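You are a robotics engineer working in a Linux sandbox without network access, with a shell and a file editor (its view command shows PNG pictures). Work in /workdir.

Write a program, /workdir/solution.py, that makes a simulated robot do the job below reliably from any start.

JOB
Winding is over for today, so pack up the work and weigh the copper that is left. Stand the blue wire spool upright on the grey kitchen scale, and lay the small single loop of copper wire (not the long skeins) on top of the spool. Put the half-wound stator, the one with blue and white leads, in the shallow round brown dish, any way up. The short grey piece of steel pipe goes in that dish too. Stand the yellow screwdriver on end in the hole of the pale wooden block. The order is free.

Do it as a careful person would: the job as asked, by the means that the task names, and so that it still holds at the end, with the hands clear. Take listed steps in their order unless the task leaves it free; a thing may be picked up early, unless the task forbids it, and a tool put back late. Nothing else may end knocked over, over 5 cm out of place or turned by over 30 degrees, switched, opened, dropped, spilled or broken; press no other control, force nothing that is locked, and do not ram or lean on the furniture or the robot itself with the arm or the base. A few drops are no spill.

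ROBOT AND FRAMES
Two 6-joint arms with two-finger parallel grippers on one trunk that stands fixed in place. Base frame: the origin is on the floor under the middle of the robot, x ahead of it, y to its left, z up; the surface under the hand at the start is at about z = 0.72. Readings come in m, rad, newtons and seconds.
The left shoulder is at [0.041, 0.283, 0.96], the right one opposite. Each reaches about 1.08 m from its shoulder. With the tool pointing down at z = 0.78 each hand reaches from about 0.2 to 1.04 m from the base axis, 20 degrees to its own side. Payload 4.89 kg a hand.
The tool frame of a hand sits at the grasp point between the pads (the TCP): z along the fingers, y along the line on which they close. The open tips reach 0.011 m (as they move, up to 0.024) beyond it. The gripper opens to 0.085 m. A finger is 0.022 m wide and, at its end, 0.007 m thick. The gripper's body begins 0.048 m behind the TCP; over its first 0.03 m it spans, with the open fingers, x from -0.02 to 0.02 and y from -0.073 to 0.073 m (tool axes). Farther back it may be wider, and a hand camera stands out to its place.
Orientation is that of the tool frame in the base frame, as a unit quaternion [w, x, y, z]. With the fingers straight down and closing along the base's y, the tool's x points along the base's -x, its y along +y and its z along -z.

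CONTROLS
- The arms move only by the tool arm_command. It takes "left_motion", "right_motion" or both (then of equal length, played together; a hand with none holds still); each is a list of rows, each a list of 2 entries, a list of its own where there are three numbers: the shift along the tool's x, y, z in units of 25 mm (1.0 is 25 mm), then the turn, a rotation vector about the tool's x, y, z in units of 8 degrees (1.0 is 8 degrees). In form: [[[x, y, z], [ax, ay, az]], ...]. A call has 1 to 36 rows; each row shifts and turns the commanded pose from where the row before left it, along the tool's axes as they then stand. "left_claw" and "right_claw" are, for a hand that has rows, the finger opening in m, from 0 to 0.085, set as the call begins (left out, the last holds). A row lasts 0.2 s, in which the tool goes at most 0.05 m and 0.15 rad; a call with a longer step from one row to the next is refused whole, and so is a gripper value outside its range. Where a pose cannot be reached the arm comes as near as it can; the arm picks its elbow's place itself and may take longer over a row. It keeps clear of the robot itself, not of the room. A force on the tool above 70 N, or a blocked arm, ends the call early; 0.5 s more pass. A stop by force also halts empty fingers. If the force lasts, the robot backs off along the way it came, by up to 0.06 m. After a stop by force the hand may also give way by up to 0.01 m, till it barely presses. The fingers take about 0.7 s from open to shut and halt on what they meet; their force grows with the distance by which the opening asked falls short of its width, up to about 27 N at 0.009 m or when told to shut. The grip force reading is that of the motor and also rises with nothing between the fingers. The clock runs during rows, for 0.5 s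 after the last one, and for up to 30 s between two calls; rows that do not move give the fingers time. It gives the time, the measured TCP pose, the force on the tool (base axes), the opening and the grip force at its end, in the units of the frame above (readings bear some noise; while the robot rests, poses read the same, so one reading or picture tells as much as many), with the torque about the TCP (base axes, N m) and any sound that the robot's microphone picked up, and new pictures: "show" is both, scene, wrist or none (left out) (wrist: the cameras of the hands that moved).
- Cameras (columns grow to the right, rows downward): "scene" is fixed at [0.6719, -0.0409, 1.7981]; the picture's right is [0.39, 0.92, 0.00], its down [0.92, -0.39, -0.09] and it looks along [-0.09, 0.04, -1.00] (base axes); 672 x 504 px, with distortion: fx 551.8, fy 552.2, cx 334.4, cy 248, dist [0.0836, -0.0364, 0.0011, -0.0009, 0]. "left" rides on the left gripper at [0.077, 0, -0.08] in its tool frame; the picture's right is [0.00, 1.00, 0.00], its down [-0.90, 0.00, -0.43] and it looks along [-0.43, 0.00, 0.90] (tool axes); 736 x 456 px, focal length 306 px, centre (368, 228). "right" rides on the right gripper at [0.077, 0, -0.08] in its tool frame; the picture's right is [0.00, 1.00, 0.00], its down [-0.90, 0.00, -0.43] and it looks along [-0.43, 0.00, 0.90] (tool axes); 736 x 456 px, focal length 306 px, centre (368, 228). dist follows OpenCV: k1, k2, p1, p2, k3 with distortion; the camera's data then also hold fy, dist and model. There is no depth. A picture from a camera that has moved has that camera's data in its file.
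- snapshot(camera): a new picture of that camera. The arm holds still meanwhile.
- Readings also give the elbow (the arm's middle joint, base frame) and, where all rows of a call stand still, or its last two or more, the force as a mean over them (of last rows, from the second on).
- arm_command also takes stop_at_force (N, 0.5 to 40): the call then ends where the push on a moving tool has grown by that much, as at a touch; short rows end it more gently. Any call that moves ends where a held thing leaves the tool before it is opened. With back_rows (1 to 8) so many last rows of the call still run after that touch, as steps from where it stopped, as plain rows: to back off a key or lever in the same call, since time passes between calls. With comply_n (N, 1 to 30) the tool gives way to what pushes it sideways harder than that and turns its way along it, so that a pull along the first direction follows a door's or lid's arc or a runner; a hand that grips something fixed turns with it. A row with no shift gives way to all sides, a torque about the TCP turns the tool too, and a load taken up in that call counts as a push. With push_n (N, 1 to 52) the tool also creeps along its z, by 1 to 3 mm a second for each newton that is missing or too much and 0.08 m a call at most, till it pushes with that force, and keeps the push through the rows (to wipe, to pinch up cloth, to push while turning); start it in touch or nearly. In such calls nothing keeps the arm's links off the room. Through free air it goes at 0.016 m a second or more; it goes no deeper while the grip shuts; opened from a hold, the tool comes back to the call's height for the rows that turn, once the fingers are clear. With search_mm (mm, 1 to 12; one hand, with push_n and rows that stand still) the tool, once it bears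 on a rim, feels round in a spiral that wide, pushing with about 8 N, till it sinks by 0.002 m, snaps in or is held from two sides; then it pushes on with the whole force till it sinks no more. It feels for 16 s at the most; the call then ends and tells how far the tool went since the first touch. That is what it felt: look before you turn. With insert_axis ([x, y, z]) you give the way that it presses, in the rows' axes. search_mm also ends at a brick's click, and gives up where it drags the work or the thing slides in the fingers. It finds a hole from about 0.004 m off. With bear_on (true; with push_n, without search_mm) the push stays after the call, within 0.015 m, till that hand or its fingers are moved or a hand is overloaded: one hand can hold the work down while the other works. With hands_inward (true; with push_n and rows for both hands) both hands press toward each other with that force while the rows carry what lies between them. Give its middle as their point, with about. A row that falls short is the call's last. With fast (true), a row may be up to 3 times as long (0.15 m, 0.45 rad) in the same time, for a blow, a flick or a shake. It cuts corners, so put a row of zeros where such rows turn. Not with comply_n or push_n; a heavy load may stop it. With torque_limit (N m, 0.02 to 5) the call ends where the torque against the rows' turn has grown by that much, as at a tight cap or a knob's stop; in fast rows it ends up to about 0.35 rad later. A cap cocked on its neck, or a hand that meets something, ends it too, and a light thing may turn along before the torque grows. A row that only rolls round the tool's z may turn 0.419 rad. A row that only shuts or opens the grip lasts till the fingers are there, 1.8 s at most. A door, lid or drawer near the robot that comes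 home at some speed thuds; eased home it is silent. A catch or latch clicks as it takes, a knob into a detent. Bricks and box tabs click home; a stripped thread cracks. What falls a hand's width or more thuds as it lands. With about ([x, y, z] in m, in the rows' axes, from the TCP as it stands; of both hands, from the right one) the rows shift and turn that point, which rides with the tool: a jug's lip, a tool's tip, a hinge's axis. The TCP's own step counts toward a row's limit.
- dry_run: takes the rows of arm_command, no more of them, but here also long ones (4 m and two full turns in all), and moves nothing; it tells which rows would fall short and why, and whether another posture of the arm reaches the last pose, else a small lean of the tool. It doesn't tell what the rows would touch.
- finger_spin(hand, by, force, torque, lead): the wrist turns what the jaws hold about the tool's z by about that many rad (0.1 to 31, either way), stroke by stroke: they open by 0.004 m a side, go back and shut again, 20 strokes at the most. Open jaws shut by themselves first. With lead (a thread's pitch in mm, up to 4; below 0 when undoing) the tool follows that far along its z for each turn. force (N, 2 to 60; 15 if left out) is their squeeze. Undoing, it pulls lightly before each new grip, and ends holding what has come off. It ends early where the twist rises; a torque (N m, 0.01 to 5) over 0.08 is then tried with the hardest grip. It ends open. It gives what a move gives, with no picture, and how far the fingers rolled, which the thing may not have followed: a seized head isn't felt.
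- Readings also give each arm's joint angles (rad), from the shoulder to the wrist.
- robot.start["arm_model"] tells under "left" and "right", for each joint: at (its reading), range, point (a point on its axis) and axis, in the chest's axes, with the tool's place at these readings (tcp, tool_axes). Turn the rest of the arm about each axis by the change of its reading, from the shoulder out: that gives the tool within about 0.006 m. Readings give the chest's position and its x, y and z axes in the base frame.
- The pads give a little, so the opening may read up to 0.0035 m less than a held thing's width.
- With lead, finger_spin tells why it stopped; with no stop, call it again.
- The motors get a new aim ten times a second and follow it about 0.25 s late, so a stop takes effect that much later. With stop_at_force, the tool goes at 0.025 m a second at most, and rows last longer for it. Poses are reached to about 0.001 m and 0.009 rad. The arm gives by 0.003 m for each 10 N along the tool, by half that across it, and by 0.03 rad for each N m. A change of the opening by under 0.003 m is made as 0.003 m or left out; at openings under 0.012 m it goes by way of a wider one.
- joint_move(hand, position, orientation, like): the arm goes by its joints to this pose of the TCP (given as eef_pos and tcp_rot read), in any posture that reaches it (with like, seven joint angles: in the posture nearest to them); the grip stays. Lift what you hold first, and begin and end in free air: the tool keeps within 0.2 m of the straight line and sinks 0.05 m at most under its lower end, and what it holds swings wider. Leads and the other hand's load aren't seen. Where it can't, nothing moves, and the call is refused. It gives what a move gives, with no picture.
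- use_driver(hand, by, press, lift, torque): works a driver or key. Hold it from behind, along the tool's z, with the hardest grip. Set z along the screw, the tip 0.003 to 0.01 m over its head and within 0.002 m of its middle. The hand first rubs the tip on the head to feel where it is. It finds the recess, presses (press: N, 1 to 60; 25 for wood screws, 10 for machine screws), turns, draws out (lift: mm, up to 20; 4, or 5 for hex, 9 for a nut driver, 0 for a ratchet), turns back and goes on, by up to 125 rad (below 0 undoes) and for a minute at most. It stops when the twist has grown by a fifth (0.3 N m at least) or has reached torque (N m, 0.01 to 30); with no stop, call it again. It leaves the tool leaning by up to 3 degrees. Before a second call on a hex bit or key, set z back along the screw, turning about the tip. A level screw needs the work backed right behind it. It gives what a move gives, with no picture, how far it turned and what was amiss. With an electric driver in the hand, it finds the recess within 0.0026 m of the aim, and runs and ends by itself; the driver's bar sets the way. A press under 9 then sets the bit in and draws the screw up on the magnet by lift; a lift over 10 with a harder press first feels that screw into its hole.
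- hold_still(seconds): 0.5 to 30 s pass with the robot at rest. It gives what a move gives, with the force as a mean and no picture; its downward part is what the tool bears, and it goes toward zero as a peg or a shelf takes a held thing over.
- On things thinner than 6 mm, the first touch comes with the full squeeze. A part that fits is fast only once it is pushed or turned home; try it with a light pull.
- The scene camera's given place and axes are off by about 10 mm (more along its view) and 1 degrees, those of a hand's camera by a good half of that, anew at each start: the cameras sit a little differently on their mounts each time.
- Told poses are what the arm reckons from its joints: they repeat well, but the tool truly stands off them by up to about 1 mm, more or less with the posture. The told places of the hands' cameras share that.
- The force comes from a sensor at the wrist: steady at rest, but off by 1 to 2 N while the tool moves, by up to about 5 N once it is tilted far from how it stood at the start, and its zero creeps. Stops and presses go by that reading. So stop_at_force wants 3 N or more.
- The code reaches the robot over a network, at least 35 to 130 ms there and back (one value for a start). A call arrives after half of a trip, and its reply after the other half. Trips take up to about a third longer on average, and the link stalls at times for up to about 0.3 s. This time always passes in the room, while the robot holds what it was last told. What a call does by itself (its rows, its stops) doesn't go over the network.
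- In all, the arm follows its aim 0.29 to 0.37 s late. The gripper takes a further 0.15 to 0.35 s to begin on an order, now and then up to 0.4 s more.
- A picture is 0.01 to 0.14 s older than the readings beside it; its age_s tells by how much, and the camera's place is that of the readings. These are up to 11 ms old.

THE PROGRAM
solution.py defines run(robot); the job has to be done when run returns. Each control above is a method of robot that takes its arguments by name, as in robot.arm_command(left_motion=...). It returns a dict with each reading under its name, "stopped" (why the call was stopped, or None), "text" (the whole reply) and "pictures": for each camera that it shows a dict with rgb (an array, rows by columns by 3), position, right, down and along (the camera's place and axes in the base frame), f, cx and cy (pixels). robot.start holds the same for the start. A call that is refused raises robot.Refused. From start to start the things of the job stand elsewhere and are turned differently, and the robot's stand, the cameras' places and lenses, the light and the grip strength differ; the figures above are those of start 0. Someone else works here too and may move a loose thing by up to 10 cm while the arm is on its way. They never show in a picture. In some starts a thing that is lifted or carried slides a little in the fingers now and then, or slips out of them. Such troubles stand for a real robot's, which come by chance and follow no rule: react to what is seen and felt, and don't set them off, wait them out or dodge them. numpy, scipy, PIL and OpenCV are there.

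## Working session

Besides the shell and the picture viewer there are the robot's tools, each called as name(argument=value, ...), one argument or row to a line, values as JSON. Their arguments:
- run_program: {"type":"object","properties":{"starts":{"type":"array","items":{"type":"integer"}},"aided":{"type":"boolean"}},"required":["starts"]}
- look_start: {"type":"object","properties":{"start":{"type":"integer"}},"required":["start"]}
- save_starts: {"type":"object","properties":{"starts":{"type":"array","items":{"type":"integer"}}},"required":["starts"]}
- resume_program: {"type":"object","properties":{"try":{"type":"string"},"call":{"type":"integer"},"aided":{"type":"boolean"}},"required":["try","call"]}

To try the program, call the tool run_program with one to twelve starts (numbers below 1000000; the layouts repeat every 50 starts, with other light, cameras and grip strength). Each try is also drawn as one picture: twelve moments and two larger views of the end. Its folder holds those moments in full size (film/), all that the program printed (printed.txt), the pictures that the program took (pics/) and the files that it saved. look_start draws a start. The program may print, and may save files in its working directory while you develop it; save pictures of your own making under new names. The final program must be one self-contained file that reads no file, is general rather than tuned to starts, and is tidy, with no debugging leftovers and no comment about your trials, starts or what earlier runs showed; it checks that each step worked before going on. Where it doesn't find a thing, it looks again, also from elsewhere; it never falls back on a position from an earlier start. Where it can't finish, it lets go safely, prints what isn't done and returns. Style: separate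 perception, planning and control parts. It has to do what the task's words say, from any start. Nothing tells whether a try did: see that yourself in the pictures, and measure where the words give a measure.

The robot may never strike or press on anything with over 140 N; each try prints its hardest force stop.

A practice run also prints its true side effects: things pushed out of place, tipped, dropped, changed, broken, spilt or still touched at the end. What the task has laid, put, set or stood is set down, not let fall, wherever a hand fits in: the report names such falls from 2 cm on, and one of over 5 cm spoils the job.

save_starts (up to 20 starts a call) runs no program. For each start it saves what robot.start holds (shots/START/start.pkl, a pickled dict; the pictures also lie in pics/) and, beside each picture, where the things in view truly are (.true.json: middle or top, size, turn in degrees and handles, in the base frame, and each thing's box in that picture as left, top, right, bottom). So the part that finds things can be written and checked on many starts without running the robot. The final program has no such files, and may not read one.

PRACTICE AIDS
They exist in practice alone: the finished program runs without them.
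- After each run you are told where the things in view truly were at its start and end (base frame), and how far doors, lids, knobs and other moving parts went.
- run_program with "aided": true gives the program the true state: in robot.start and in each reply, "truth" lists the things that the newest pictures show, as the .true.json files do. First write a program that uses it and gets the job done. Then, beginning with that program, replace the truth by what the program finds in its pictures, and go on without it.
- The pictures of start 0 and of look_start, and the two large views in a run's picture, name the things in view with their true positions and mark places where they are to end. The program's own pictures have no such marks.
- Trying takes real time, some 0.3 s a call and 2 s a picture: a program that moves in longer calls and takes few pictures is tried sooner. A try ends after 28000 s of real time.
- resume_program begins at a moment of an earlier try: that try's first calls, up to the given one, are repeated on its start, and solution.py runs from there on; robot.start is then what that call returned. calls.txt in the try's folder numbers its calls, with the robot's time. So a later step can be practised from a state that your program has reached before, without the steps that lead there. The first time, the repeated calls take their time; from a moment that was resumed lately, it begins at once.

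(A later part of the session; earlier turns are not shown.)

```bash
cd /workdir; cat src/a_geometry.py src/b_views.py src/c_flat.py
```

```text
"""Pack up the winding work: spool and wire loop onto the scale, stator and pipe
into the dish, screwdriver into the block.

The file has four parts: geometry, perception, control and planning.
All lengths are in metres and all angles in degrees.
"""
import contextlib
import itertools
from dataclasses import dataclass

import cv2
import numpy as np
from scipy.optimize import least_squares
from scipy.spatial.transform import Rotation

# ======================================================================
# Geometry
# ======================================================================

X, Y, UP = np.eye(3)


def unit(vector):
    vector = np.asarray(vector, float)
    return vector / np.maximum(np.linalg.norm(vector, axis=-1, keepdims=True), 1e-9)


def turn(axis, angle):
    return Rotation.from_rotvec(unit(axis) * np.radians(angle)).as_matrix()


def heading(angle):
    """The level direction at this angle from the base's x."""
    return turn(UP, angle) @ X


def bearing(vector):
    return float(np.degrees(np.arctan2(vector[1], vector[0])))


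def wrap(angle, period=360.0):
    return (angle + period / 2) % period - period / 2


def angle_between(a, b):
    return float(np.degrees(np.arccos(np.clip(unit(a) @ unit(b), -1, 1))))


def level_distance(a, b):
    return float(np.hypot(a[0] - b[0], a[1] - b[1]))


def at_height(point, height):
    return np.array([point[0], point[1], height])


def downward(yaw=0.0, lean=0.0):
    """Tool axes with the fingers down, leaning toward the heading `yaw`."""
    return turn(UP, yaw) @ turn(Y, -lean) @ np.diag([-1.0, 1.0, -1.0])


def tool_axes(fingers, closing):
    """Tool axes that close exactly along `closing` and point nearest to `fingers`."""
    y = unit(closing)
    z = unit(fingers - y * (y @ fingers))
    return np.stack([np.cross(y, z), y, z], axis=1)


def crosswise(axis):
    """Two unit vectors square to each axis and to each other."""
    first = unit(np.cross(axis, [0.6, -0.8, 0.03]))
    return first, np.cross(axis, first)


def cylinder(start, end, radius):
    """Points whose convex hull is a cylinder."""
    first, second = crosswise(unit(np.subtract(end, start)))
    angles = np.linspace(0, 2 * np.pi, 16, endpoint=False)[:, None]
    rim = radius * (np.cos(angles) * first + np.sin(angles) * second)
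    return np.vstack([start + rim, end + rim])


def distance_to_way(point, start, end):
    """The level distance of a point from the straight way between two others."""
    way = at_height(end - start, 0)
    return level_distance(point, start + way * np.clip((point - start) @ way / (way @ way + 1e-9), 0, 1))


@dataclass
class Pose:
    """A frame: its origin, and its axes as the columns of a matrix."""
    point: np.ndarray
    axes: np.ndarray

    @property
    def yaw(self):
        return bearing(self.axes[:, 0])

    def place(self, local):
        return self.point + np.asarray(local) @ self.axes.T

    def local(self, points):
        return (points - self.point) @ self.axes

    def relative(self, other):
        """The other frame, told in this one."""
        return Pose(self.local(other.point), self.axes.T @ other.axes)

    def carrying(self, inside):
        """Where a frame is that is told in this one."""
        return Pose(self.place(inside.point), self.axes @ inside.axes)

    def shifted(self, shift):
        return Pose(self.point + shift, self.axes)

    def at_height(self, height):
        return Pose(at_height(self.point, height), self.axes)

    def turned(self, rotation, pivot):
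        return Pose(pivot + rotation @ (self.point - pivot), rotation @ self.axes)

    def arc(self, axis, angle, pivot):
        """The poses on the way while this one swings about a pivot."""
        count = int(abs(angle) / 3) + 1
        return [self.turned(turn(axis, angle * (k + 1) / count), pivot) for k in range(count)]

    def turn_to(self, other):
        """The rotation vector, in its own axes, that aligns this frame with the other."""
        return Rotation.from_matrix(self.axes.T @ other.axes).as_rotvec(degrees=True)

# ======================================================================
# Perception
# ======================================================================

CAMERA_IN_TOOL = np.array([0.077, 0.0, -0.08])
NOMINAL_TABLE = 0.72


@dataclass
class Sighting(Pose):
    """Where a thing's own frame is, and how well the thing matched there."""
    score: float


def best_first(sightings):
    return sorted(sightings, key=lambda sighting: -sighting.score)


class View:
    """A picture of a hand camera, with the convex bodies that block its sight."""

    def __init__(self, side, picture, blockers):
        self.side, self.rgb, self.blockers = side, picture["rgb"], blockers
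        self.told_position = np.asarray(picture["position"], float)
        axes = np.stack([picture["right"], picture["down"], picture["along"]], axis=1)
        self.told_axes = Rotation.from_matrix(axes).as_matrix()
        self.focal = picture["f"]
        self.centre = np.array([picture["cx"], picture["cy"]]) - 0.5
        self.mount(np.zeros(6))

    def mount(self, error):
        """Place the camera, given its mount's turn and shift in its own axes."""
        self.axes = self.told_axes @ Rotation.from_rotvec(error[:3]).as_matrix()
        self.position = self.told_position + self.told_axes @ error[3:]

    def project(self, points):
        local = (points - self.position) @ self.axes
        return local[..., :2] / np.maximum(local[..., 2:], 0.005) * self.focal + self.centre

    def on_plane(self, pixels, height):
        flat = (pixels - self.centre) / self.focal
        rays = np.concatenate([flat, np.ones_like(flat[..., :1])], axis=-1) @ self.axes.T
        return self.position + rays * (height - self.position[2]) / rays[..., 2:]

    def clear(self, margin=4):
        """1 where the picture shows the scene, 0 where a blocker or the border is."""
        mask = np.zeros(self.rgb.shape[:2], np.float32)
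        mask[2:-2, 2:-2] = 1
        for body in self.blockers:
            outline = cv2.convexHull(self.project(body).astype(np.int32))
            cv2.fillConvexPoly(mask, outline, 0)
            cv2.polylines(mask, [outline], True, 0, 2 * margin)
        return mask


def sample(image, pixels):
    pixels = np.clip(pixels, -10, 2000).astype(np.float32)
    return cv2.remap(image, pixels[..., 0], pixels[..., 1], cv2.INTER_LINEAR)


def level_grid(centre, half, height, step):
    """Points of a level square; rows run along x and columns along y."""
    offsets = np.arange(-round(half / step), round(half / step) + 1) * step
    return np.stack(np.broadcast_arrays(centre[0] + offsets[:, None], centre[1] + offsets, height), axis=-1)


# ---------------------------------------------------------------- calibration

def surface_marks(view):
    """Pixels and descriptors of the marks that a view shows on the table top."""
    step = 0.0008
    grid = level_grid(view.on_plane(view.centre - [0, 60], NOMINAL_TABLE), 0.26, NOMINAL_TABLE, step)
    pixels = view.project(grid)
    grey = sample(cv2.cvtColor(view.rgb, cv2.COLOR_RGB2GRAY), pixels)
    mask = cv2.erode((sample(view.clear(25), pixels) > 0.99).astype(np.uint8), np.ones((15, 15), np.uint8))
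    marks, descriptors = cv2.SIFT_create(2500, contrastThreshold=0.01).detectAndCompute(grey, mask)
    if len(marks) < 2:
        return None
    places = grid[0, 0] + step * np.array([[mark.pt[1], mark.pt[0], 0] for mark in marks])
    return places, view.project(places), descriptors


def calibrate(views):
    """Each camera's mount error and the height of the table top, from marks seen twice."""
    marked = [(view, marks) for view in views if (marks := surface_marks(view))]
    pairs = []
    for (a, (at_a, in_a, like_a)), (b, (at_b, in_b, like_b)) in itertools.combinations(marked, 2):
        good = [(best.queryIdx, best.trainIdx) for best, second in cv2.BFMatcher().knnMatch(like_a, like_b, k=2)
                if best.distance < 0.7 * second.distance
                and np.linalg.norm(at_a[best.queryIdx] - at_b[best.trainIdx]) < 0.04]
        if len(good) > 5:
            first, second = np.array(good[::len(good) // 150 + 1]).T
            pairs.append((a, in_a[first], b, in_b[second]))
    spread = np.array(([0.01] * 3 + [0.006] * 3) * 2 + [0.002])

    def misfit(values):
        for view in views:
            view.mount(values[:6] if view.side == "left" else values[6:12])
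        height = NOMINAL_TABLE + values[12]
        gaps = [(a.on_plane(in_a, height) - b.on_plane(in_b, height))[:, :2].ravel() / 0.0003
                for a, in_a, b, in_b in pairs]
        return np.concatenate(gaps + [values / spread])

    values = np.zeros(13)
    for tolerance in (10, 3, 1):
        values = least_squares(misfit, values, loss="cauchy", f_scale=tolerance, x_scale=spread, max_nfev=40).x
    misfit(values)
    return {"left": values[:6], "right": values[6:12]}, NOMINAL_TABLE + values[12]


# ---------------------------------------------------------------- picture cues

# Ranges of log(red/green), log(green/blue) and log(brightness).
TINTS = {
    "spool blue": ((-0.8, -0.22), (-0.5, -0.12), (2.5, 6.0)),
    "dish brown": ((0.24, 0.6), (0.03, 0.32), (2.5, 5.2)),
    "pale wood": ((0.14, 0.38), (0.2, 0.6), (4.0, 6.0)),
    "light grey": ((-0.08, 0.1), (-0.12, 0.1), (4.5, 6.0)),
    "steel": ((-0.08, 0.2), (-0.12, 0.2), (3.5, 5.0)),
    "copper": ((0.42, 1.3), (-0.05, 0.6), (2.5, 6.0)),
    "reddish": ((0.22, 1.3), (-0.3, 0.6), (2.5, 6.0)),
    "amber": ((0.08, 0.6), (0.75, 4.0), (3.5, 6.0)),
    "black": ((-0.12, 0.2), (-0.15, 0.25), (0.0, 4.2)),
    "white": ((-0.08, 0.15), (-0.12, 0.15), (5.0, 6.0)),
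}
UNSEEN = 0.3


def picture_cues(rgb, names):
    """Maps from 0 to 1 of how well each pixel shows the named cues.

    The cue "edge" is two maps, the cosine and sine of twice the edge's angle,
    so that it reads alike whichever side of an edge is the brighter.
    """
    log = np.log(rgb.astype(np.float32) + 8)
    tones = (log[..., 0] - log[..., 1], log[..., 1] - log[..., 2], log.mean(axis=-1))
    by_row, by_column = (cv2.Sobel(log, cv2.CV_32F, dx, dy, scale=0.125) for dx, dy in ((0, 1), (1, 0)))
    rr, cc, rc = ((a * b).mean(axis=-1) for a, b in ((by_row, by_row), (by_column, by_column), (by_row, by_column)))
    maps = {}
    for name in names:
        if name == "edge":
            maps[name] = np.dstack([rr - cc, 2 * rc]) / (rr + cc + 0.04 ** 2)[..., None]
        elif name == "blue streak":
            blue = np.clip(-tones[1], 0, 0.6)
            wide = cv2.morphologyEx(cv2.morphologyEx(blue, cv2.MORPH_CLOSE, np.ones((3, 3))), cv2.MORPH_OPEN,
                                    np.ones((9, 9)))
            maps[name] = np.clip((blue - wide - 0.15) / 0.2, 0, 1)
        elif name == "smooth":
            maps[name] = 0.06 ** 2 / (rr + cc + 0.06 ** 2)
        else:
            outside = sum((np.maximum(np.maximum(low - tone, tone - high), 0) / slack) ** 2
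                          for tone, (low, high), slack in zip(tones, TINTS[name], (0.06, 0.08, 0.25)))
            maps[name] = np.exp(-outside)
    return maps


def fused_cues(views, grid, step, names):
    """The cues on a level grid, averaged over the views; near and steep views count most."""
    totals, weights = dict.fromkeys(names, 0.0), np.zeros(grid.shape[:2], np.float32)
    for view in views:
        offsets = view.position - grid
        distance = np.linalg.norm(offsets, axis=-1)
        pixels = view.project(grid)
        seen = cv2.erode(sample(view.clear(), pixels), np.ones((3, 3), np.uint8))
        weight = (seen * (np.maximum(offsets[..., 2], 0) / distance) ** 6 / distance ** 2).astype(np.float32)
        blur = max(0.6, 0.45 * step * view.focal / max(view.position[2] - grid[0, 0, 2], 0.05))
        maps = picture_cues(sample(cv2.GaussianBlur(view.rgb, (0, 0), blur), pixels), names)
        for name in names:
            totals[name] = totals[name] + maps[name] * (weight[..., None] if maps[name].ndim == 3 else weight)
        weights += weight
    unseen = 0.02 / (weights + 0.02)
    share = 1 / (weights + 0.02)
    return {name: total * (share[..., None] if total.ndim == 3 else share) for name, total in totals.items()}, unseen


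# ---------------------------------------------------------------- shapes seen from above

@dataclass
class Part:
    """Points of a shape that should show a cue, or lack it. Edges also have their normals' angles."""
    cue: str
    points: np.ndarray
    normals: np.ndarray = None
    weight: float = 1.0
    lacking: bool = False


@dataclass
class Shape:
    """How a thing looks in the level plane that lies `rise` above its support."""
    rise: float
    period: float
    parts: list

    @property
    def radius(self):
        return max(np.linalg.norm(part.points, axis=1).max() for part in self.parts)


def edges(*paths, **options):
    """Edges along paths whose corners are given in millimetres."""
    points, normals = [], []
    for path in paths:
        for start, end in itertools.pairwise(np.asarray(path, float) / 1000):
            count = int(np.ceil(np.linalg.norm(end - start) / 0.001))
            points += [start + (end - start) * (k + 0.5) / count for k in range(count)]
            normals += [np.radians(bearing(end - start) + 90)] * count
    return Part("edge", np.array(points), np.array(normals), **options)


def area(cue, *paths, **options):
    """The points that lie inside an odd number of these closed paths."""
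    reach = int(max(np.abs(path).max() for path in paths)) + 1
    mask = np.zeros((2 * reach + 1,) * 2, np.uint8)
    cv2.fillPoly(mask, [np.round(np.asarray(path)[:, ::-1] + reach).astype(np.int32) for path in paths], 1)
    return Part(cue, (np.argwhere(mask) - reach) / 1000, **options)


def circle(radius, u=0.0, v=0.0):
    angles = np.linspace(0, 2 * np.pi, 49)
    return np.stack([u + radius * np.cos(angles), v + radius * np.sin(angles)], axis=1)


def mirrored(*half):
    """The closed path that is symmetric about the shape's axis."""
    half = np.array(half, float)
    return np.vstack([half, half[::-1] * [1, -1], half[:1]])


def box(start, end, half_width):
    return mirrored((start, half_width), (end, half_width))


def sides(*path):
    return np.array(path, float), np.array(path, float) * [1, -1]


def loop(grown):
    """The egg-shaped middle line of the wire loop, grown outward by some millimetres."""
    path = mirrored((-36, 4), (-31, 14.5), (-23, 20), (-14, 22), (3, 20), (22, 14.5), (32, 8.5), (36, 3))
    return path + grown * unit(path - np.clip(path, [-14, 0], [24, 0]))


SHAPES = {
    "spool": Shape(0.088, 0, [
        edges(circle(62)), edges(circle(15.3), circle(31)),
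        area("spool blue", circle(29), circle(17)), area("spool blue", circle(61), circle(33))]),
    "scale": Shape(0.0165, 360, [
        edges(*sides((-90, 85), (90, 85))), edges(box(-109, -109, 65), box(109, 109, 65)),
        edges(box(-97, -73, 30), circle(9, -85, -56), weight=0.4),
        area("light grey", box(-65, 100, 78)), area("smooth", box(-65, 80, 78))]),
    "dish": Shape(0.0385, 0, [
        edges(circle(101)), edges(circle(88)), area("dish brown", circle(99), circle(89))]),
    "block": Shape(0.0435, 90, [
        edges(box(-55, 55, 55)), edges(circle(10)),
        area("pale wood", box(-52, 52, 52), circle(13)), area("smooth", box(-50, 50, 50), circle(14))]),
    "loop": Shape(0.002, 360, [
        edges(loop(4.5)), edges(loop(-4.5)),
        area("copper", loop(3), loop(-3)), area("copper", loop(-8), lacking=True, weight=0.5)]),
    "pipe": Shape(0.008, 360, [
        edges(((-20, 8.5), (-10, 8.5), (-9, 7.7), (20, 7.7)), weight=0.7),
        edges(((-20, -8.5), (-10, -8.5), (-9, -7.7), (20, -7.7)), weight=0.7),
        edges(box(21, 21, 6), weight=0.5), edges(box(-20, -20, 6), box(-10, -10, 6), weight=0.5),
        area("steel", box(-18, 18, 5)), edges(*(box(u, u, 4) for u in range(-5, 17, 3)), lacking=True),
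        edges(*sides((25, 7.7), (35, 7.7)), *sides((-25, 7.7), (-35, 7.7)), lacking=True, weight=0.5)]),
    "screwdriver": Shape(0.009, 360, [
        edges(*sides((-94, 9.5), (-81, 10), (-80, 10.5), (-51, 10.5), (-50, 9.5), (-13, 8.5), (2, 4), (54, 3.5))),
        edges(box(-97, -97, 5), box(-81, -81, 8), box(-50, -50, 8), weight=0.7),
        area("black", box(-78, -53, 8)), area("amber", box(-94, -84, 7), box(-47, -8, 7)),
        area("amber", box(0, 52, 2), weight=0.4)]),
}


def stamp(points, values, reach, step):
    """A kernel that takes the mean over the points of a map times the values."""
    kernel = np.zeros((2 * reach + 1,) * 2, np.float32)
    cells = points / step + reach
    corner, rest = np.floor(cells).astype(int), cells % 1
    for di, dj in itertools.product((0, 1), repeat=2):
        shares = np.abs(1 - di - rest[:, 0]) * np.abs(1 - dj - rest[:, 1])
        np.add.at(kernel, (corner[:, 0] + di, corner[:, 1] + dj), shares * values / len(points))
    return kernel


def shape_scores(shape, yaw, maps, unseen, reach, step):
    """The weighted geometric mean of the parts' matches, for every place on the maps."""
    total = 0.0
    for part in shape.parts:
        points = part.points @ turn(UP, yaw)[:2, :2].T

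        def mean(image, values=1.0):
            return cv2.matchTemplate(image, stamp(points, values, reach, step), cv2.TM_CCORR)

        if part.cue == "edge":
            twice = 2 * (part.normals + np.radians(yaw))
            match = mean(maps["edge"][..., 0], np.cos(twice)) + mean(maps["edge"][..., 1], np.sin(twice))
        else:
            match = mean(maps[part.cue])
        match = 1 - match if part.lacking else (match + 0.25 * UNSEEN) / (1.25 - mean(unseen))
        total = total + part.weight * np.log(np.clip(match, 0.03, 1))
    return np.exp(total / sum(part.weight for part in shape.parts))


def match_shape(shape, views, centre, half, height, step, yaws, count=1):
    """The best places of a shape in a level square, best first."""
    reach = int(shape.radius / step) + 2
    grid = level_grid(centre, half + reach * step, height, step)
    maps, unseen = fused_cues(views, grid, step, {part.cue for part in shape.parts})
    scores = np.array([shape_scores(shape, yaw, maps, unseen, reach, step) for yaw in yaws])
    best, places = scores.max(axis=0), grid[reach:-reach, reach:-reach]
    sightings = []
    for _ in range(count):
        cell = np.unravel_index(best.argmax(), best.shape)
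        yaw = yaws[scores[:, cell[0], cell[1]].argmax()]
        sightings.append(Sighting(places[cell], turn(UP, yaw), float(best[cell])))
        best = np.where(np.linalg.norm(places - places[cell], axis=-1) < 0.02, 0, best)
    return sightings


def find_shape(shape, views, centre, half, support, count=4):
    """Search coarsely over all turns, then fit the best places finely."""
    height = support + shape.rise
    coarse = float(np.clip(shape.radius / 35, 0.0015, 0.003))
    yaw_step = min(np.degrees(2.5 * coarse / shape.radius), 10)
    yaws = np.arange(0, shape.period, yaw_step) if shape.period else [0]
    sightings = []
    for rough in match_shape(shape, views, centre, half, height, coarse, yaws, count):
        near = rough.yaw + yaw_step * np.linspace(-1, 1, 9) if shape.period else [0]
        sightings += match_shape(shape, views, rough.point, 3 * coarse, height, coarse / 2, near)
    return best_first(sightings)



def reddish_patch(views, centre, radius):
    """The area and the middle of what is reddish on a level disc."""
    step = 0.001
    grid = level_grid(centre, radius, centre[2], step)
    share = fused_cues(views, grid, step, {"reddish"})[0]["reddish"] * (np.linalg.norm(grid - centre, axis=-1) < radius)
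    return share.sum() * step ** 2, np.average(grid.reshape(-1, 3), axis=0, weights=share.ravel() + 1e-9)
```

```bash
cd /workdir; cat src/d_solid.py src/e_control.py
```

```text
# ---------------------------------------------------------------- bodies in space

@dataclass
class Strand:
    """A line in a body's own frame that shows a tint, or edges at `radius` to both sides of it."""
    cue: str
    points: np.ndarray
    tangents: np.ndarray
    radius: float
    weight: float


def strand(cue, *paths, radius=0.0, weight=1.0, count=16):
    """Evenly spaced points along paths that are given in millimetres."""
    points, tangents = [], []
    for path in map(np.asarray, paths):
        lengths = np.r_[0, np.cumsum(np.linalg.norm(np.diff(path, axis=0), axis=1))]
        knots = np.stack([np.interp(np.linspace(0, lengths[-1], count + 1), lengths, c) for c in path.T], axis=1)
        points.append((knots[1:] + knots[:-1]) / 2000)
        tangents.append(unit(np.diff(knots, axis=0)))
    return Strand(cue, np.vstack(points), np.vstack(tangents), radius / 1000, weight)


def ring(radius, height):
    return np.c_[circle(radius), np.full(49, height)]


def spine(start, end):
    return (0, 0, start), (0, 0, end)


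# The stator's frame sits half way along its shaft, with z toward the long end and x toward the blue lead.
BLUE_LEAD = ((29.5, -0.5, -6), (29, -2, 5), (28, -4, 20), (25.5, -6.5, 35), (20, -9, 47), (12, -11, 53),
             (3, -12, 59), (-3, -12, 66), (-10, -8, 74), (-13, -1, 78), (-9, 4, 74), (-3, 3, 67), (0, 2, 61))
WHITE_LEADS = (((-27, -6, 5), (-34, -10, 17), (-38, -12, 30), (-37, -11, 45), (-29, -10, 58), (-18, -7, 67)),
               ((-24, -6, 10), (-26, -7, 22), (-28, -5, 35), (-26, -2, 48), (-20, -1, 58), (-10, 0, 64)))
STATOR = [
    strand("blue streak", BLUE_LEAD, count=30, weight=2), strand("white", *WHITE_LEADS, count=8, weight=0.5),
    strand("copper", ring(29, -15)), strand("edge", spine(-10, 58), radius=6.2, count=8),
    strand("edge", ring(51.3, -19), count=24), strand("edge", spine(-40, -19), radius=51.8, count=3, weight=0.5)]
STATOR_HULL = np.vstack([ring(51, -18), ring(51, -41), ring(7, -60), ring(7, 60)]) / 1000

# The screwdriver's frame sits at its tip, with z toward the handle.
SCREWDRIVER = [
    strand("black", spine(150, 173), count=6), strand("amber", spine(179, 191), spine(100, 144), count=6),
    strand("edge", spine(148, 177), radius=10.2, count=6), strand("edge", spine(112, 145), radius=9.4, count=6),
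    strand("edge", spine(44, 92), radius=3.7, count=8), strand("edge", spine(3, 40), radius=1.8, count=8)]


def body_maps(view, body, blur):
    """The cues that a body needs, widened by `blur` pixels, and where the view is clear."""
    maps = picture_cues(cv2.GaussianBlur(view.rgb, (0, 0), 0.6), {line.cue for line in body})
    kernel = cv2.getStructuringElement(cv2.MORPH_ELLIPSE, (2 * int(blur) + 1,) * 2)
    clear = view.clear()
    for name, image in maps.items():
        if name == "edge":
            maps[name] = cv2.GaussianBlur(image, (0, 0), blur) * clear[..., None]
        else:
            maps[name] = cv2.GaussianBlur(cv2.dilate(image, kernel), (0, 0), blur) * clear
    return maps, clear


def body_scores(body, views, cue_maps, points, rotations):
    """The weighted geometric mean of the strands' matches, for each pose."""
    total = 0.0
    for line in body:
        places = points[:, None] + line.points @ rotations.transpose(0, 2, 1)
        tangents = line.tangents @ rotations.transpose(0, 2, 1)
        matches, weights = 0.01, 0.2
        for view, (maps, clear) in zip(views, cue_maps):
            if line.cue == "edge":
                side = line.radius * unit(np.cross(tangents, places - view.position))
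                outline = np.hstack([places + side, places - side])
                pixels = view.project(outline)
                step = unit(view.project(outline + 0.001 * np.hstack([tangents, tangents])) - pixels)
                twice = np.stack([step[..., 0] ** 2 - step[..., 1] ** 2, -2 * step[..., 0] * step[..., 1]], axis=-1)
                match = (sample(maps["edge"], pixels) * twice).sum(axis=-1)
            else:
                pixels = view.project(places)
                match = sample(maps[line.cue], pixels)
            matches, weights = matches + match.mean(axis=1), weights + sample(clear, pixels).mean(axis=1)
        total = total + line.weight * np.log(np.clip(matches / weights, 0, 1) + 0.05)
    return np.exp(total / sum(line.weight for line in body))


def scattered(points, rotations, random, shift, twist):
    """The poses, each shifted and twisted at random in its own axes."""
    shifts, twists = random.normal(size=(2, len(points), 3))
    return (points + np.einsum("nij,nj->ni", rotations, shifts * shift),
            rotations @ Rotation.from_rotvec(twists * twist, degrees=True).as_matrix())


def fit_body(body, views, points, rotations, shifts=(1, 1, 1), twists=(1, 1, 1)):
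    """Breed the given poses, on ever sharper cues, into the one that best matches the views.

    `shifts` and `twists` tell along and about which of its own axes the body is free.
    """
    random = np.random.default_rng(0)
    for blur, shift, twist, kept in ((4, 0.004, 8, 100), (2, 0.002, 4, 30), (1, 0.0007, 1.5, 10)):
        cue_maps = [body_maps(view, body, blur) for view in views]
        for _ in range(8):
            scores = body_scores(body, views, cue_maps, points, rotations)
            best = np.argsort(-scores)[:kept]
            parents = np.resize(best, 500)
            spread = np.r_[np.zeros(kept), random.uniform(0.1, 1.3, 500 - kept)][:, None]
            points, rotations = scattered(points[parents], rotations[parents], random,
                                          spread * shift * shifts, spread * twist * twists)
    return Sighting(points[0], rotations[0], float(scores.max()))


def find_stator(views, centre, half, support, count=2):
    """Try resting poses whose blue lead runs through a thin blue streak of some picture."""
    random = np.random.default_rng(0)
    lead, tries = STATOR[0].points, 30000 // len(views)
    points, rotations = [], []
    for view in views:
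        pixels = np.argwhere(body_maps(view, STATOR[:1], 0.5)[0]["blue streak"] > 0.5)[:, ::-1]
        pixels = pixels[np.abs(view.on_plane(pixels, support + 0.09) - centre)[:, :2].max(axis=1) < half + 0.08]
        if len(pixels):
            tilts = np.where(random.random(tries) < 0.6, 24, random.uniform(0, 130, tries))
            angles = np.c_[random.uniform(0, 360, tries), tilts, random.uniform(0, 360, tries)]
            turned = Rotation.from_euler("ZYZ", angles, degrees=True).as_matrix()
            offsets = np.einsum("nij,nj->ni", turned, random.choice(lead, tries))
            heights = support - (turned[:, 2] @ STATOR_HULL.T).min(axis=1) + offsets[:, 2]
            points.append(view.on_plane(random.choice(pixels, tries), heights[:, None]) - offsets)
            rotations.append(turned)
    if not points:
        return []
    points, rotations = np.vstack(points), np.vstack(rotations)
    tinted = [line for line in STATOR if line.cue != "edge"]
    rough = body_scores(tinted, views, [body_maps(view, tinted, 5) for view in views], points, rotations)
    sightings = []
    for _ in range(count):
        near = np.linalg.norm(points - points[rough.argmax()], axis=1) < 0.06
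        best = np.argsort(-rough * near)[:500]
        sightings.append(fit_body(STATOR, views, points[best], rotations[best]))
        rough[near] = 0
    return best_first(sightings)


def fit_body_near(body, views, pose, shift, twist, count=3000):
    """Fit a body that may be off a pose by so much along and about each of its axes."""
    points, rotations = scattered(np.tile(pose.point, (count, 1)), np.tile(pose.axes, (count, 1, 1)),
                                  np.random.default_rng(0), shift, twist)
    return fit_body(body, views, points, rotations, np.sign(shift), np.sign(twist))


def find_lying_screwdriver(views, centre, half, support):
    """Its outline gives the rough place; the fit in space allows for an end that is propped up."""
    sightings = []
    for flat in find_shape(SHAPES["screwdriver"], views, centre, half, support, count=2):
        rough = Pose(flat.place([0.097, 0, 0]), tool_axes(-flat.axes[:, 0], flat.axes[:, 1]))
        sightings.append(fit_body_near(SCREWDRIVER, views, rough, (0.008, 0.003, 0.004), (1.5, 4, 0)))
    return best_first(sightings)


def find_held_screwdriver(views, expected):
    """The fingers keep it in their middle plane, in which it may have slid or swung."""
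    return fit_body_near(SCREWDRIVER, views, expected, (0.02, 0, 0.012), (0, 9, 0))


def find_standing_screwdriver(views, pivot):
    """The best match among the leans at which its shaft runs through `pivot`, inside the bore."""
    leans = itertools.product(range(0, 360, 3), np.arange(0, 36, 1.5), (0,))
    rotations = np.repeat(Rotation.from_euler("ZYZ", list(leans), degrees=True).as_matrix(), 3, axis=0)
    points = pivot - rotations[:, :, 2] * np.resize([0.014, 0.018, 0.022], len(rotations))[:, None]
    scores = body_scores(SCREWDRIVER, views, [body_maps(view, SCREWDRIVER, 1.5) for view in views], points, rotations)
    return Sighting(points[scores.argmax()], rotations[scores.argmax()], float(scores.max()))


# ---------------------------------------------------------------- things by name

# The match from which a sighting counts as the thing itself.
SURE = {"spool": 0.45, "scale": 0.6, "dish": 0.58, "block": 0.58, "loop": 0.56, "pipe": 0.56, "stator": 0.5,
        "screwdriver": 0.5, "held screwdriver": 0.33, "standing screwdriver": 0.4}


def find(name, views, centre, half, support):
    """Sightings of a thing that rests at the height `support`, in a square about `centre`."""
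    if name == "stator":
        return find_stator(views, centre, half, support)
    if name == "screwdriver":
        return find_lying_screwdriver(views, centre, half, support)
    return find_shape(SHAPES[name], views, centre, half, support)


def match_in_place(name, view, sighting):
    """How well a new view shows a thing where it was last seen."""
    if name in SHAPES and name != "screwdriver":
        return match_shape(SHAPES[name], [view], sighting.point, 0.005, sighting.point[2], 0.001,
                           sighting.yaw + np.arange(-3, 4))[0].score
    body = STATOR if name == "stator" else SCREWDRIVER
    points, rotations = scattered(np.tile(sighting.point, (1000, 1)), np.tile(sighting.axes, (1000, 1, 1)),
                                  np.random.default_rng(0), 0.002, 0.7)
    return body_scores(body, [view], [body_maps(view, body, 1)], points, rotations).max()


# ======================================================================
# Control
# ======================================================================

WIDE_OPEN = 0.085
FINGER_LINK = 0.057
STILL = [[0.0, 0.0, 0.0], [0.0, 0.0, 0.0]]


class Setback(Exception):
    """Something went wrong that a new attempt may mend."""


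def tip_reach(opening):
    """How far the finger tips stand out beyond the tool's origin."""
    return np.sqrt(FINGER_LINK ** 2 - (opening / 2 - 0.0062) ** 2) - 0.033


def rows_along(poses, pace, twist=7.0):
    """Rows that lead from each pose straight to the next, by at most `pace` and `twist` a row."""
    rows = []
    for start, end in itertools.pairwise(poses):
        shift, rotation = start.local(end.point), start.turn_to(end)
        count = int(max(np.linalg.norm(shift) / pace, np.linalg.norm(rotation) / twist)) + 1
        for k in range(count):
            done = Rotation.from_rotvec(rotation * k / count, degrees=True)
            rows.append([(done.inv().apply(shift) / count / 0.025).tolist(), (rotation / count / 8).tolist()])
    return rows


@dataclass
class Load:
    """What a hand holds: its hull in tool axes, the openings that it fills, and the way it has come."""
    hull: np.ndarray
    widths: tuple
    trail: list


class Hand:
    """One arm with its gripper and camera."""

    def __init__(self, robot, side, readings):
        self.robot, self.side, self.readings = robot, side, readings
        self.outward = 1 if side == "left" else -1
        self.mount_error = np.zeros(6)
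        self.load = None

    @property
    def pose(self):
        w, x, y, z = self.readings[f"{self.side}_tcp_rot"]
        return Pose(np.array(self.readings[f"{self.side}_eef_pos"]), Rotation.from_quat([x, y, z, w]).as_matrix())

    @property
    def width(self):
        return self.readings[f"{self.side}_width"]

    @property
    def grip_force(self):
        return self.readings[f"{self.side}_finger_force"]

    def is_at(self, pose):
        return (np.linalg.norm(self.pose.point - pose.point) < 0.008
                and np.linalg.norm(self.pose.turn_to(pose)) < 4)

    def fingers(self):
        """Convex bodies that cover the fingers."""
        half = self.width / 2
        pad = np.array(list(itertools.product((-0.012, 0.012), (half - 0.001, half + 0.013),
                                              (-0.02, tip_reach(self.width) + 0.001))))
        links = np.array([(x, y, z) for x in (-0.02, 0.02) for y, z in (
            (half, -0.022), (half + 0.022, -0.016), (half + 0.04, -0.04), (0, -0.06), (0.075, -0.06))])
        return [self.pose.place(body * [1, side, 1]) for body in (pad, links) for side in (1, -1)]

    def view(self, hidden=()):
        """A new picture, in which the hand's fingers, its load and the `hidden` bodies are masked."""
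        blockers = [*self.fingers(), *hidden] + ([self.pose.place(self.load.hull)] if self.load else [])
        view = View(self.side, self.robot.snapshot(camera=self.side)["pictures"][self.side], blockers)
        view.mount(self.mount_error)
        return view

    def reaches(self, poses):
        rows = rows_along([self.pose, *poses], pace=0.12, twist=25)
        return len(rows) <= 36 and "fall short" not in self.robot.dry_run(**{f"{self.side}_motion": rows})["text"]

    def play(self, rows, opening=None, touch=None):
        """Run the rows. Tells whether a push of `touch` newtons ended them."""
        options = {f"{self.side}_claw": opening, "stop_at_force": touch}
        options = {name: value for name, value in options.items() if value is not None}
        for first in range(0, len(rows), 36):
            self.readings.update(self.robot.arm_command(**{f"{self.side}_motion": rows[first:first + 36]}, **options))
            stopped = self.readings["stopped"]
            self.check_load(stopped)
            if stopped and "as was asked" not in stopped:
                raise Setback(f"the {self.side} arm was stopped: {stopped}")
            if stopped:
                return True
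        return False

    def check_load(self, stopped):
        if self.load and ("left the tool" in (stopped or "") or self.width < self.load.widths[0]):
            self.load = None
            raise Setback("it slipped out of the fingers")

    def feel(self, *poses, touch, pace=0.003, opening=None):
        """Move through the poses till something is touched, and tell whether it was."""
        if self.load:
            self.load.trail += [self.pose, *poses[:-1]]
        return self.play(rows_along([self.pose, *poses], pace), opening, touch)

    def move(self, *poses, touch=None, pace=0.04, opening=None):
        """Move through the poses; with `touch`, slowly and giving up at anything in the way."""
        if self.feel(*poses, touch=touch, pace=pace, opening=opening):
            raise Setback("something was in the way")
        if not self.is_at(poses[-1]):
            raise Setback("a pose was out of reach")

    def approach(self, pose, opening=None):
        """Come as near to a pose as the arm can, and settle."""
        self.play(rows_along([self.pose, pose], 0.04) + [STILL] * 2, opening)

    def rest(self, seconds=1.0):
        """Hold still, and give the mean force on the tool."""
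        self.readings.update(self.robot.hold_still(seconds=seconds))
        self.check_load(self.readings["stopped"])
        return np.array(self.readings[f"{self.side}_force"])

    def grip(self, opening, widths, hull):
        """Close on a thing that should leave the fingers between `widths` apart."""
        self.play([STILL] * 8, opening)
        if not widths[0] <= self.width <= widths[1]:
            raise Setback(f"the fingers closed to {self.width * 1000:.0f} mm")
        self.load = Load(self.pose.local(hull), widths, [])

    def open(self, opening):
        self.load = None
        self.play([STILL] * 7, opening)
```

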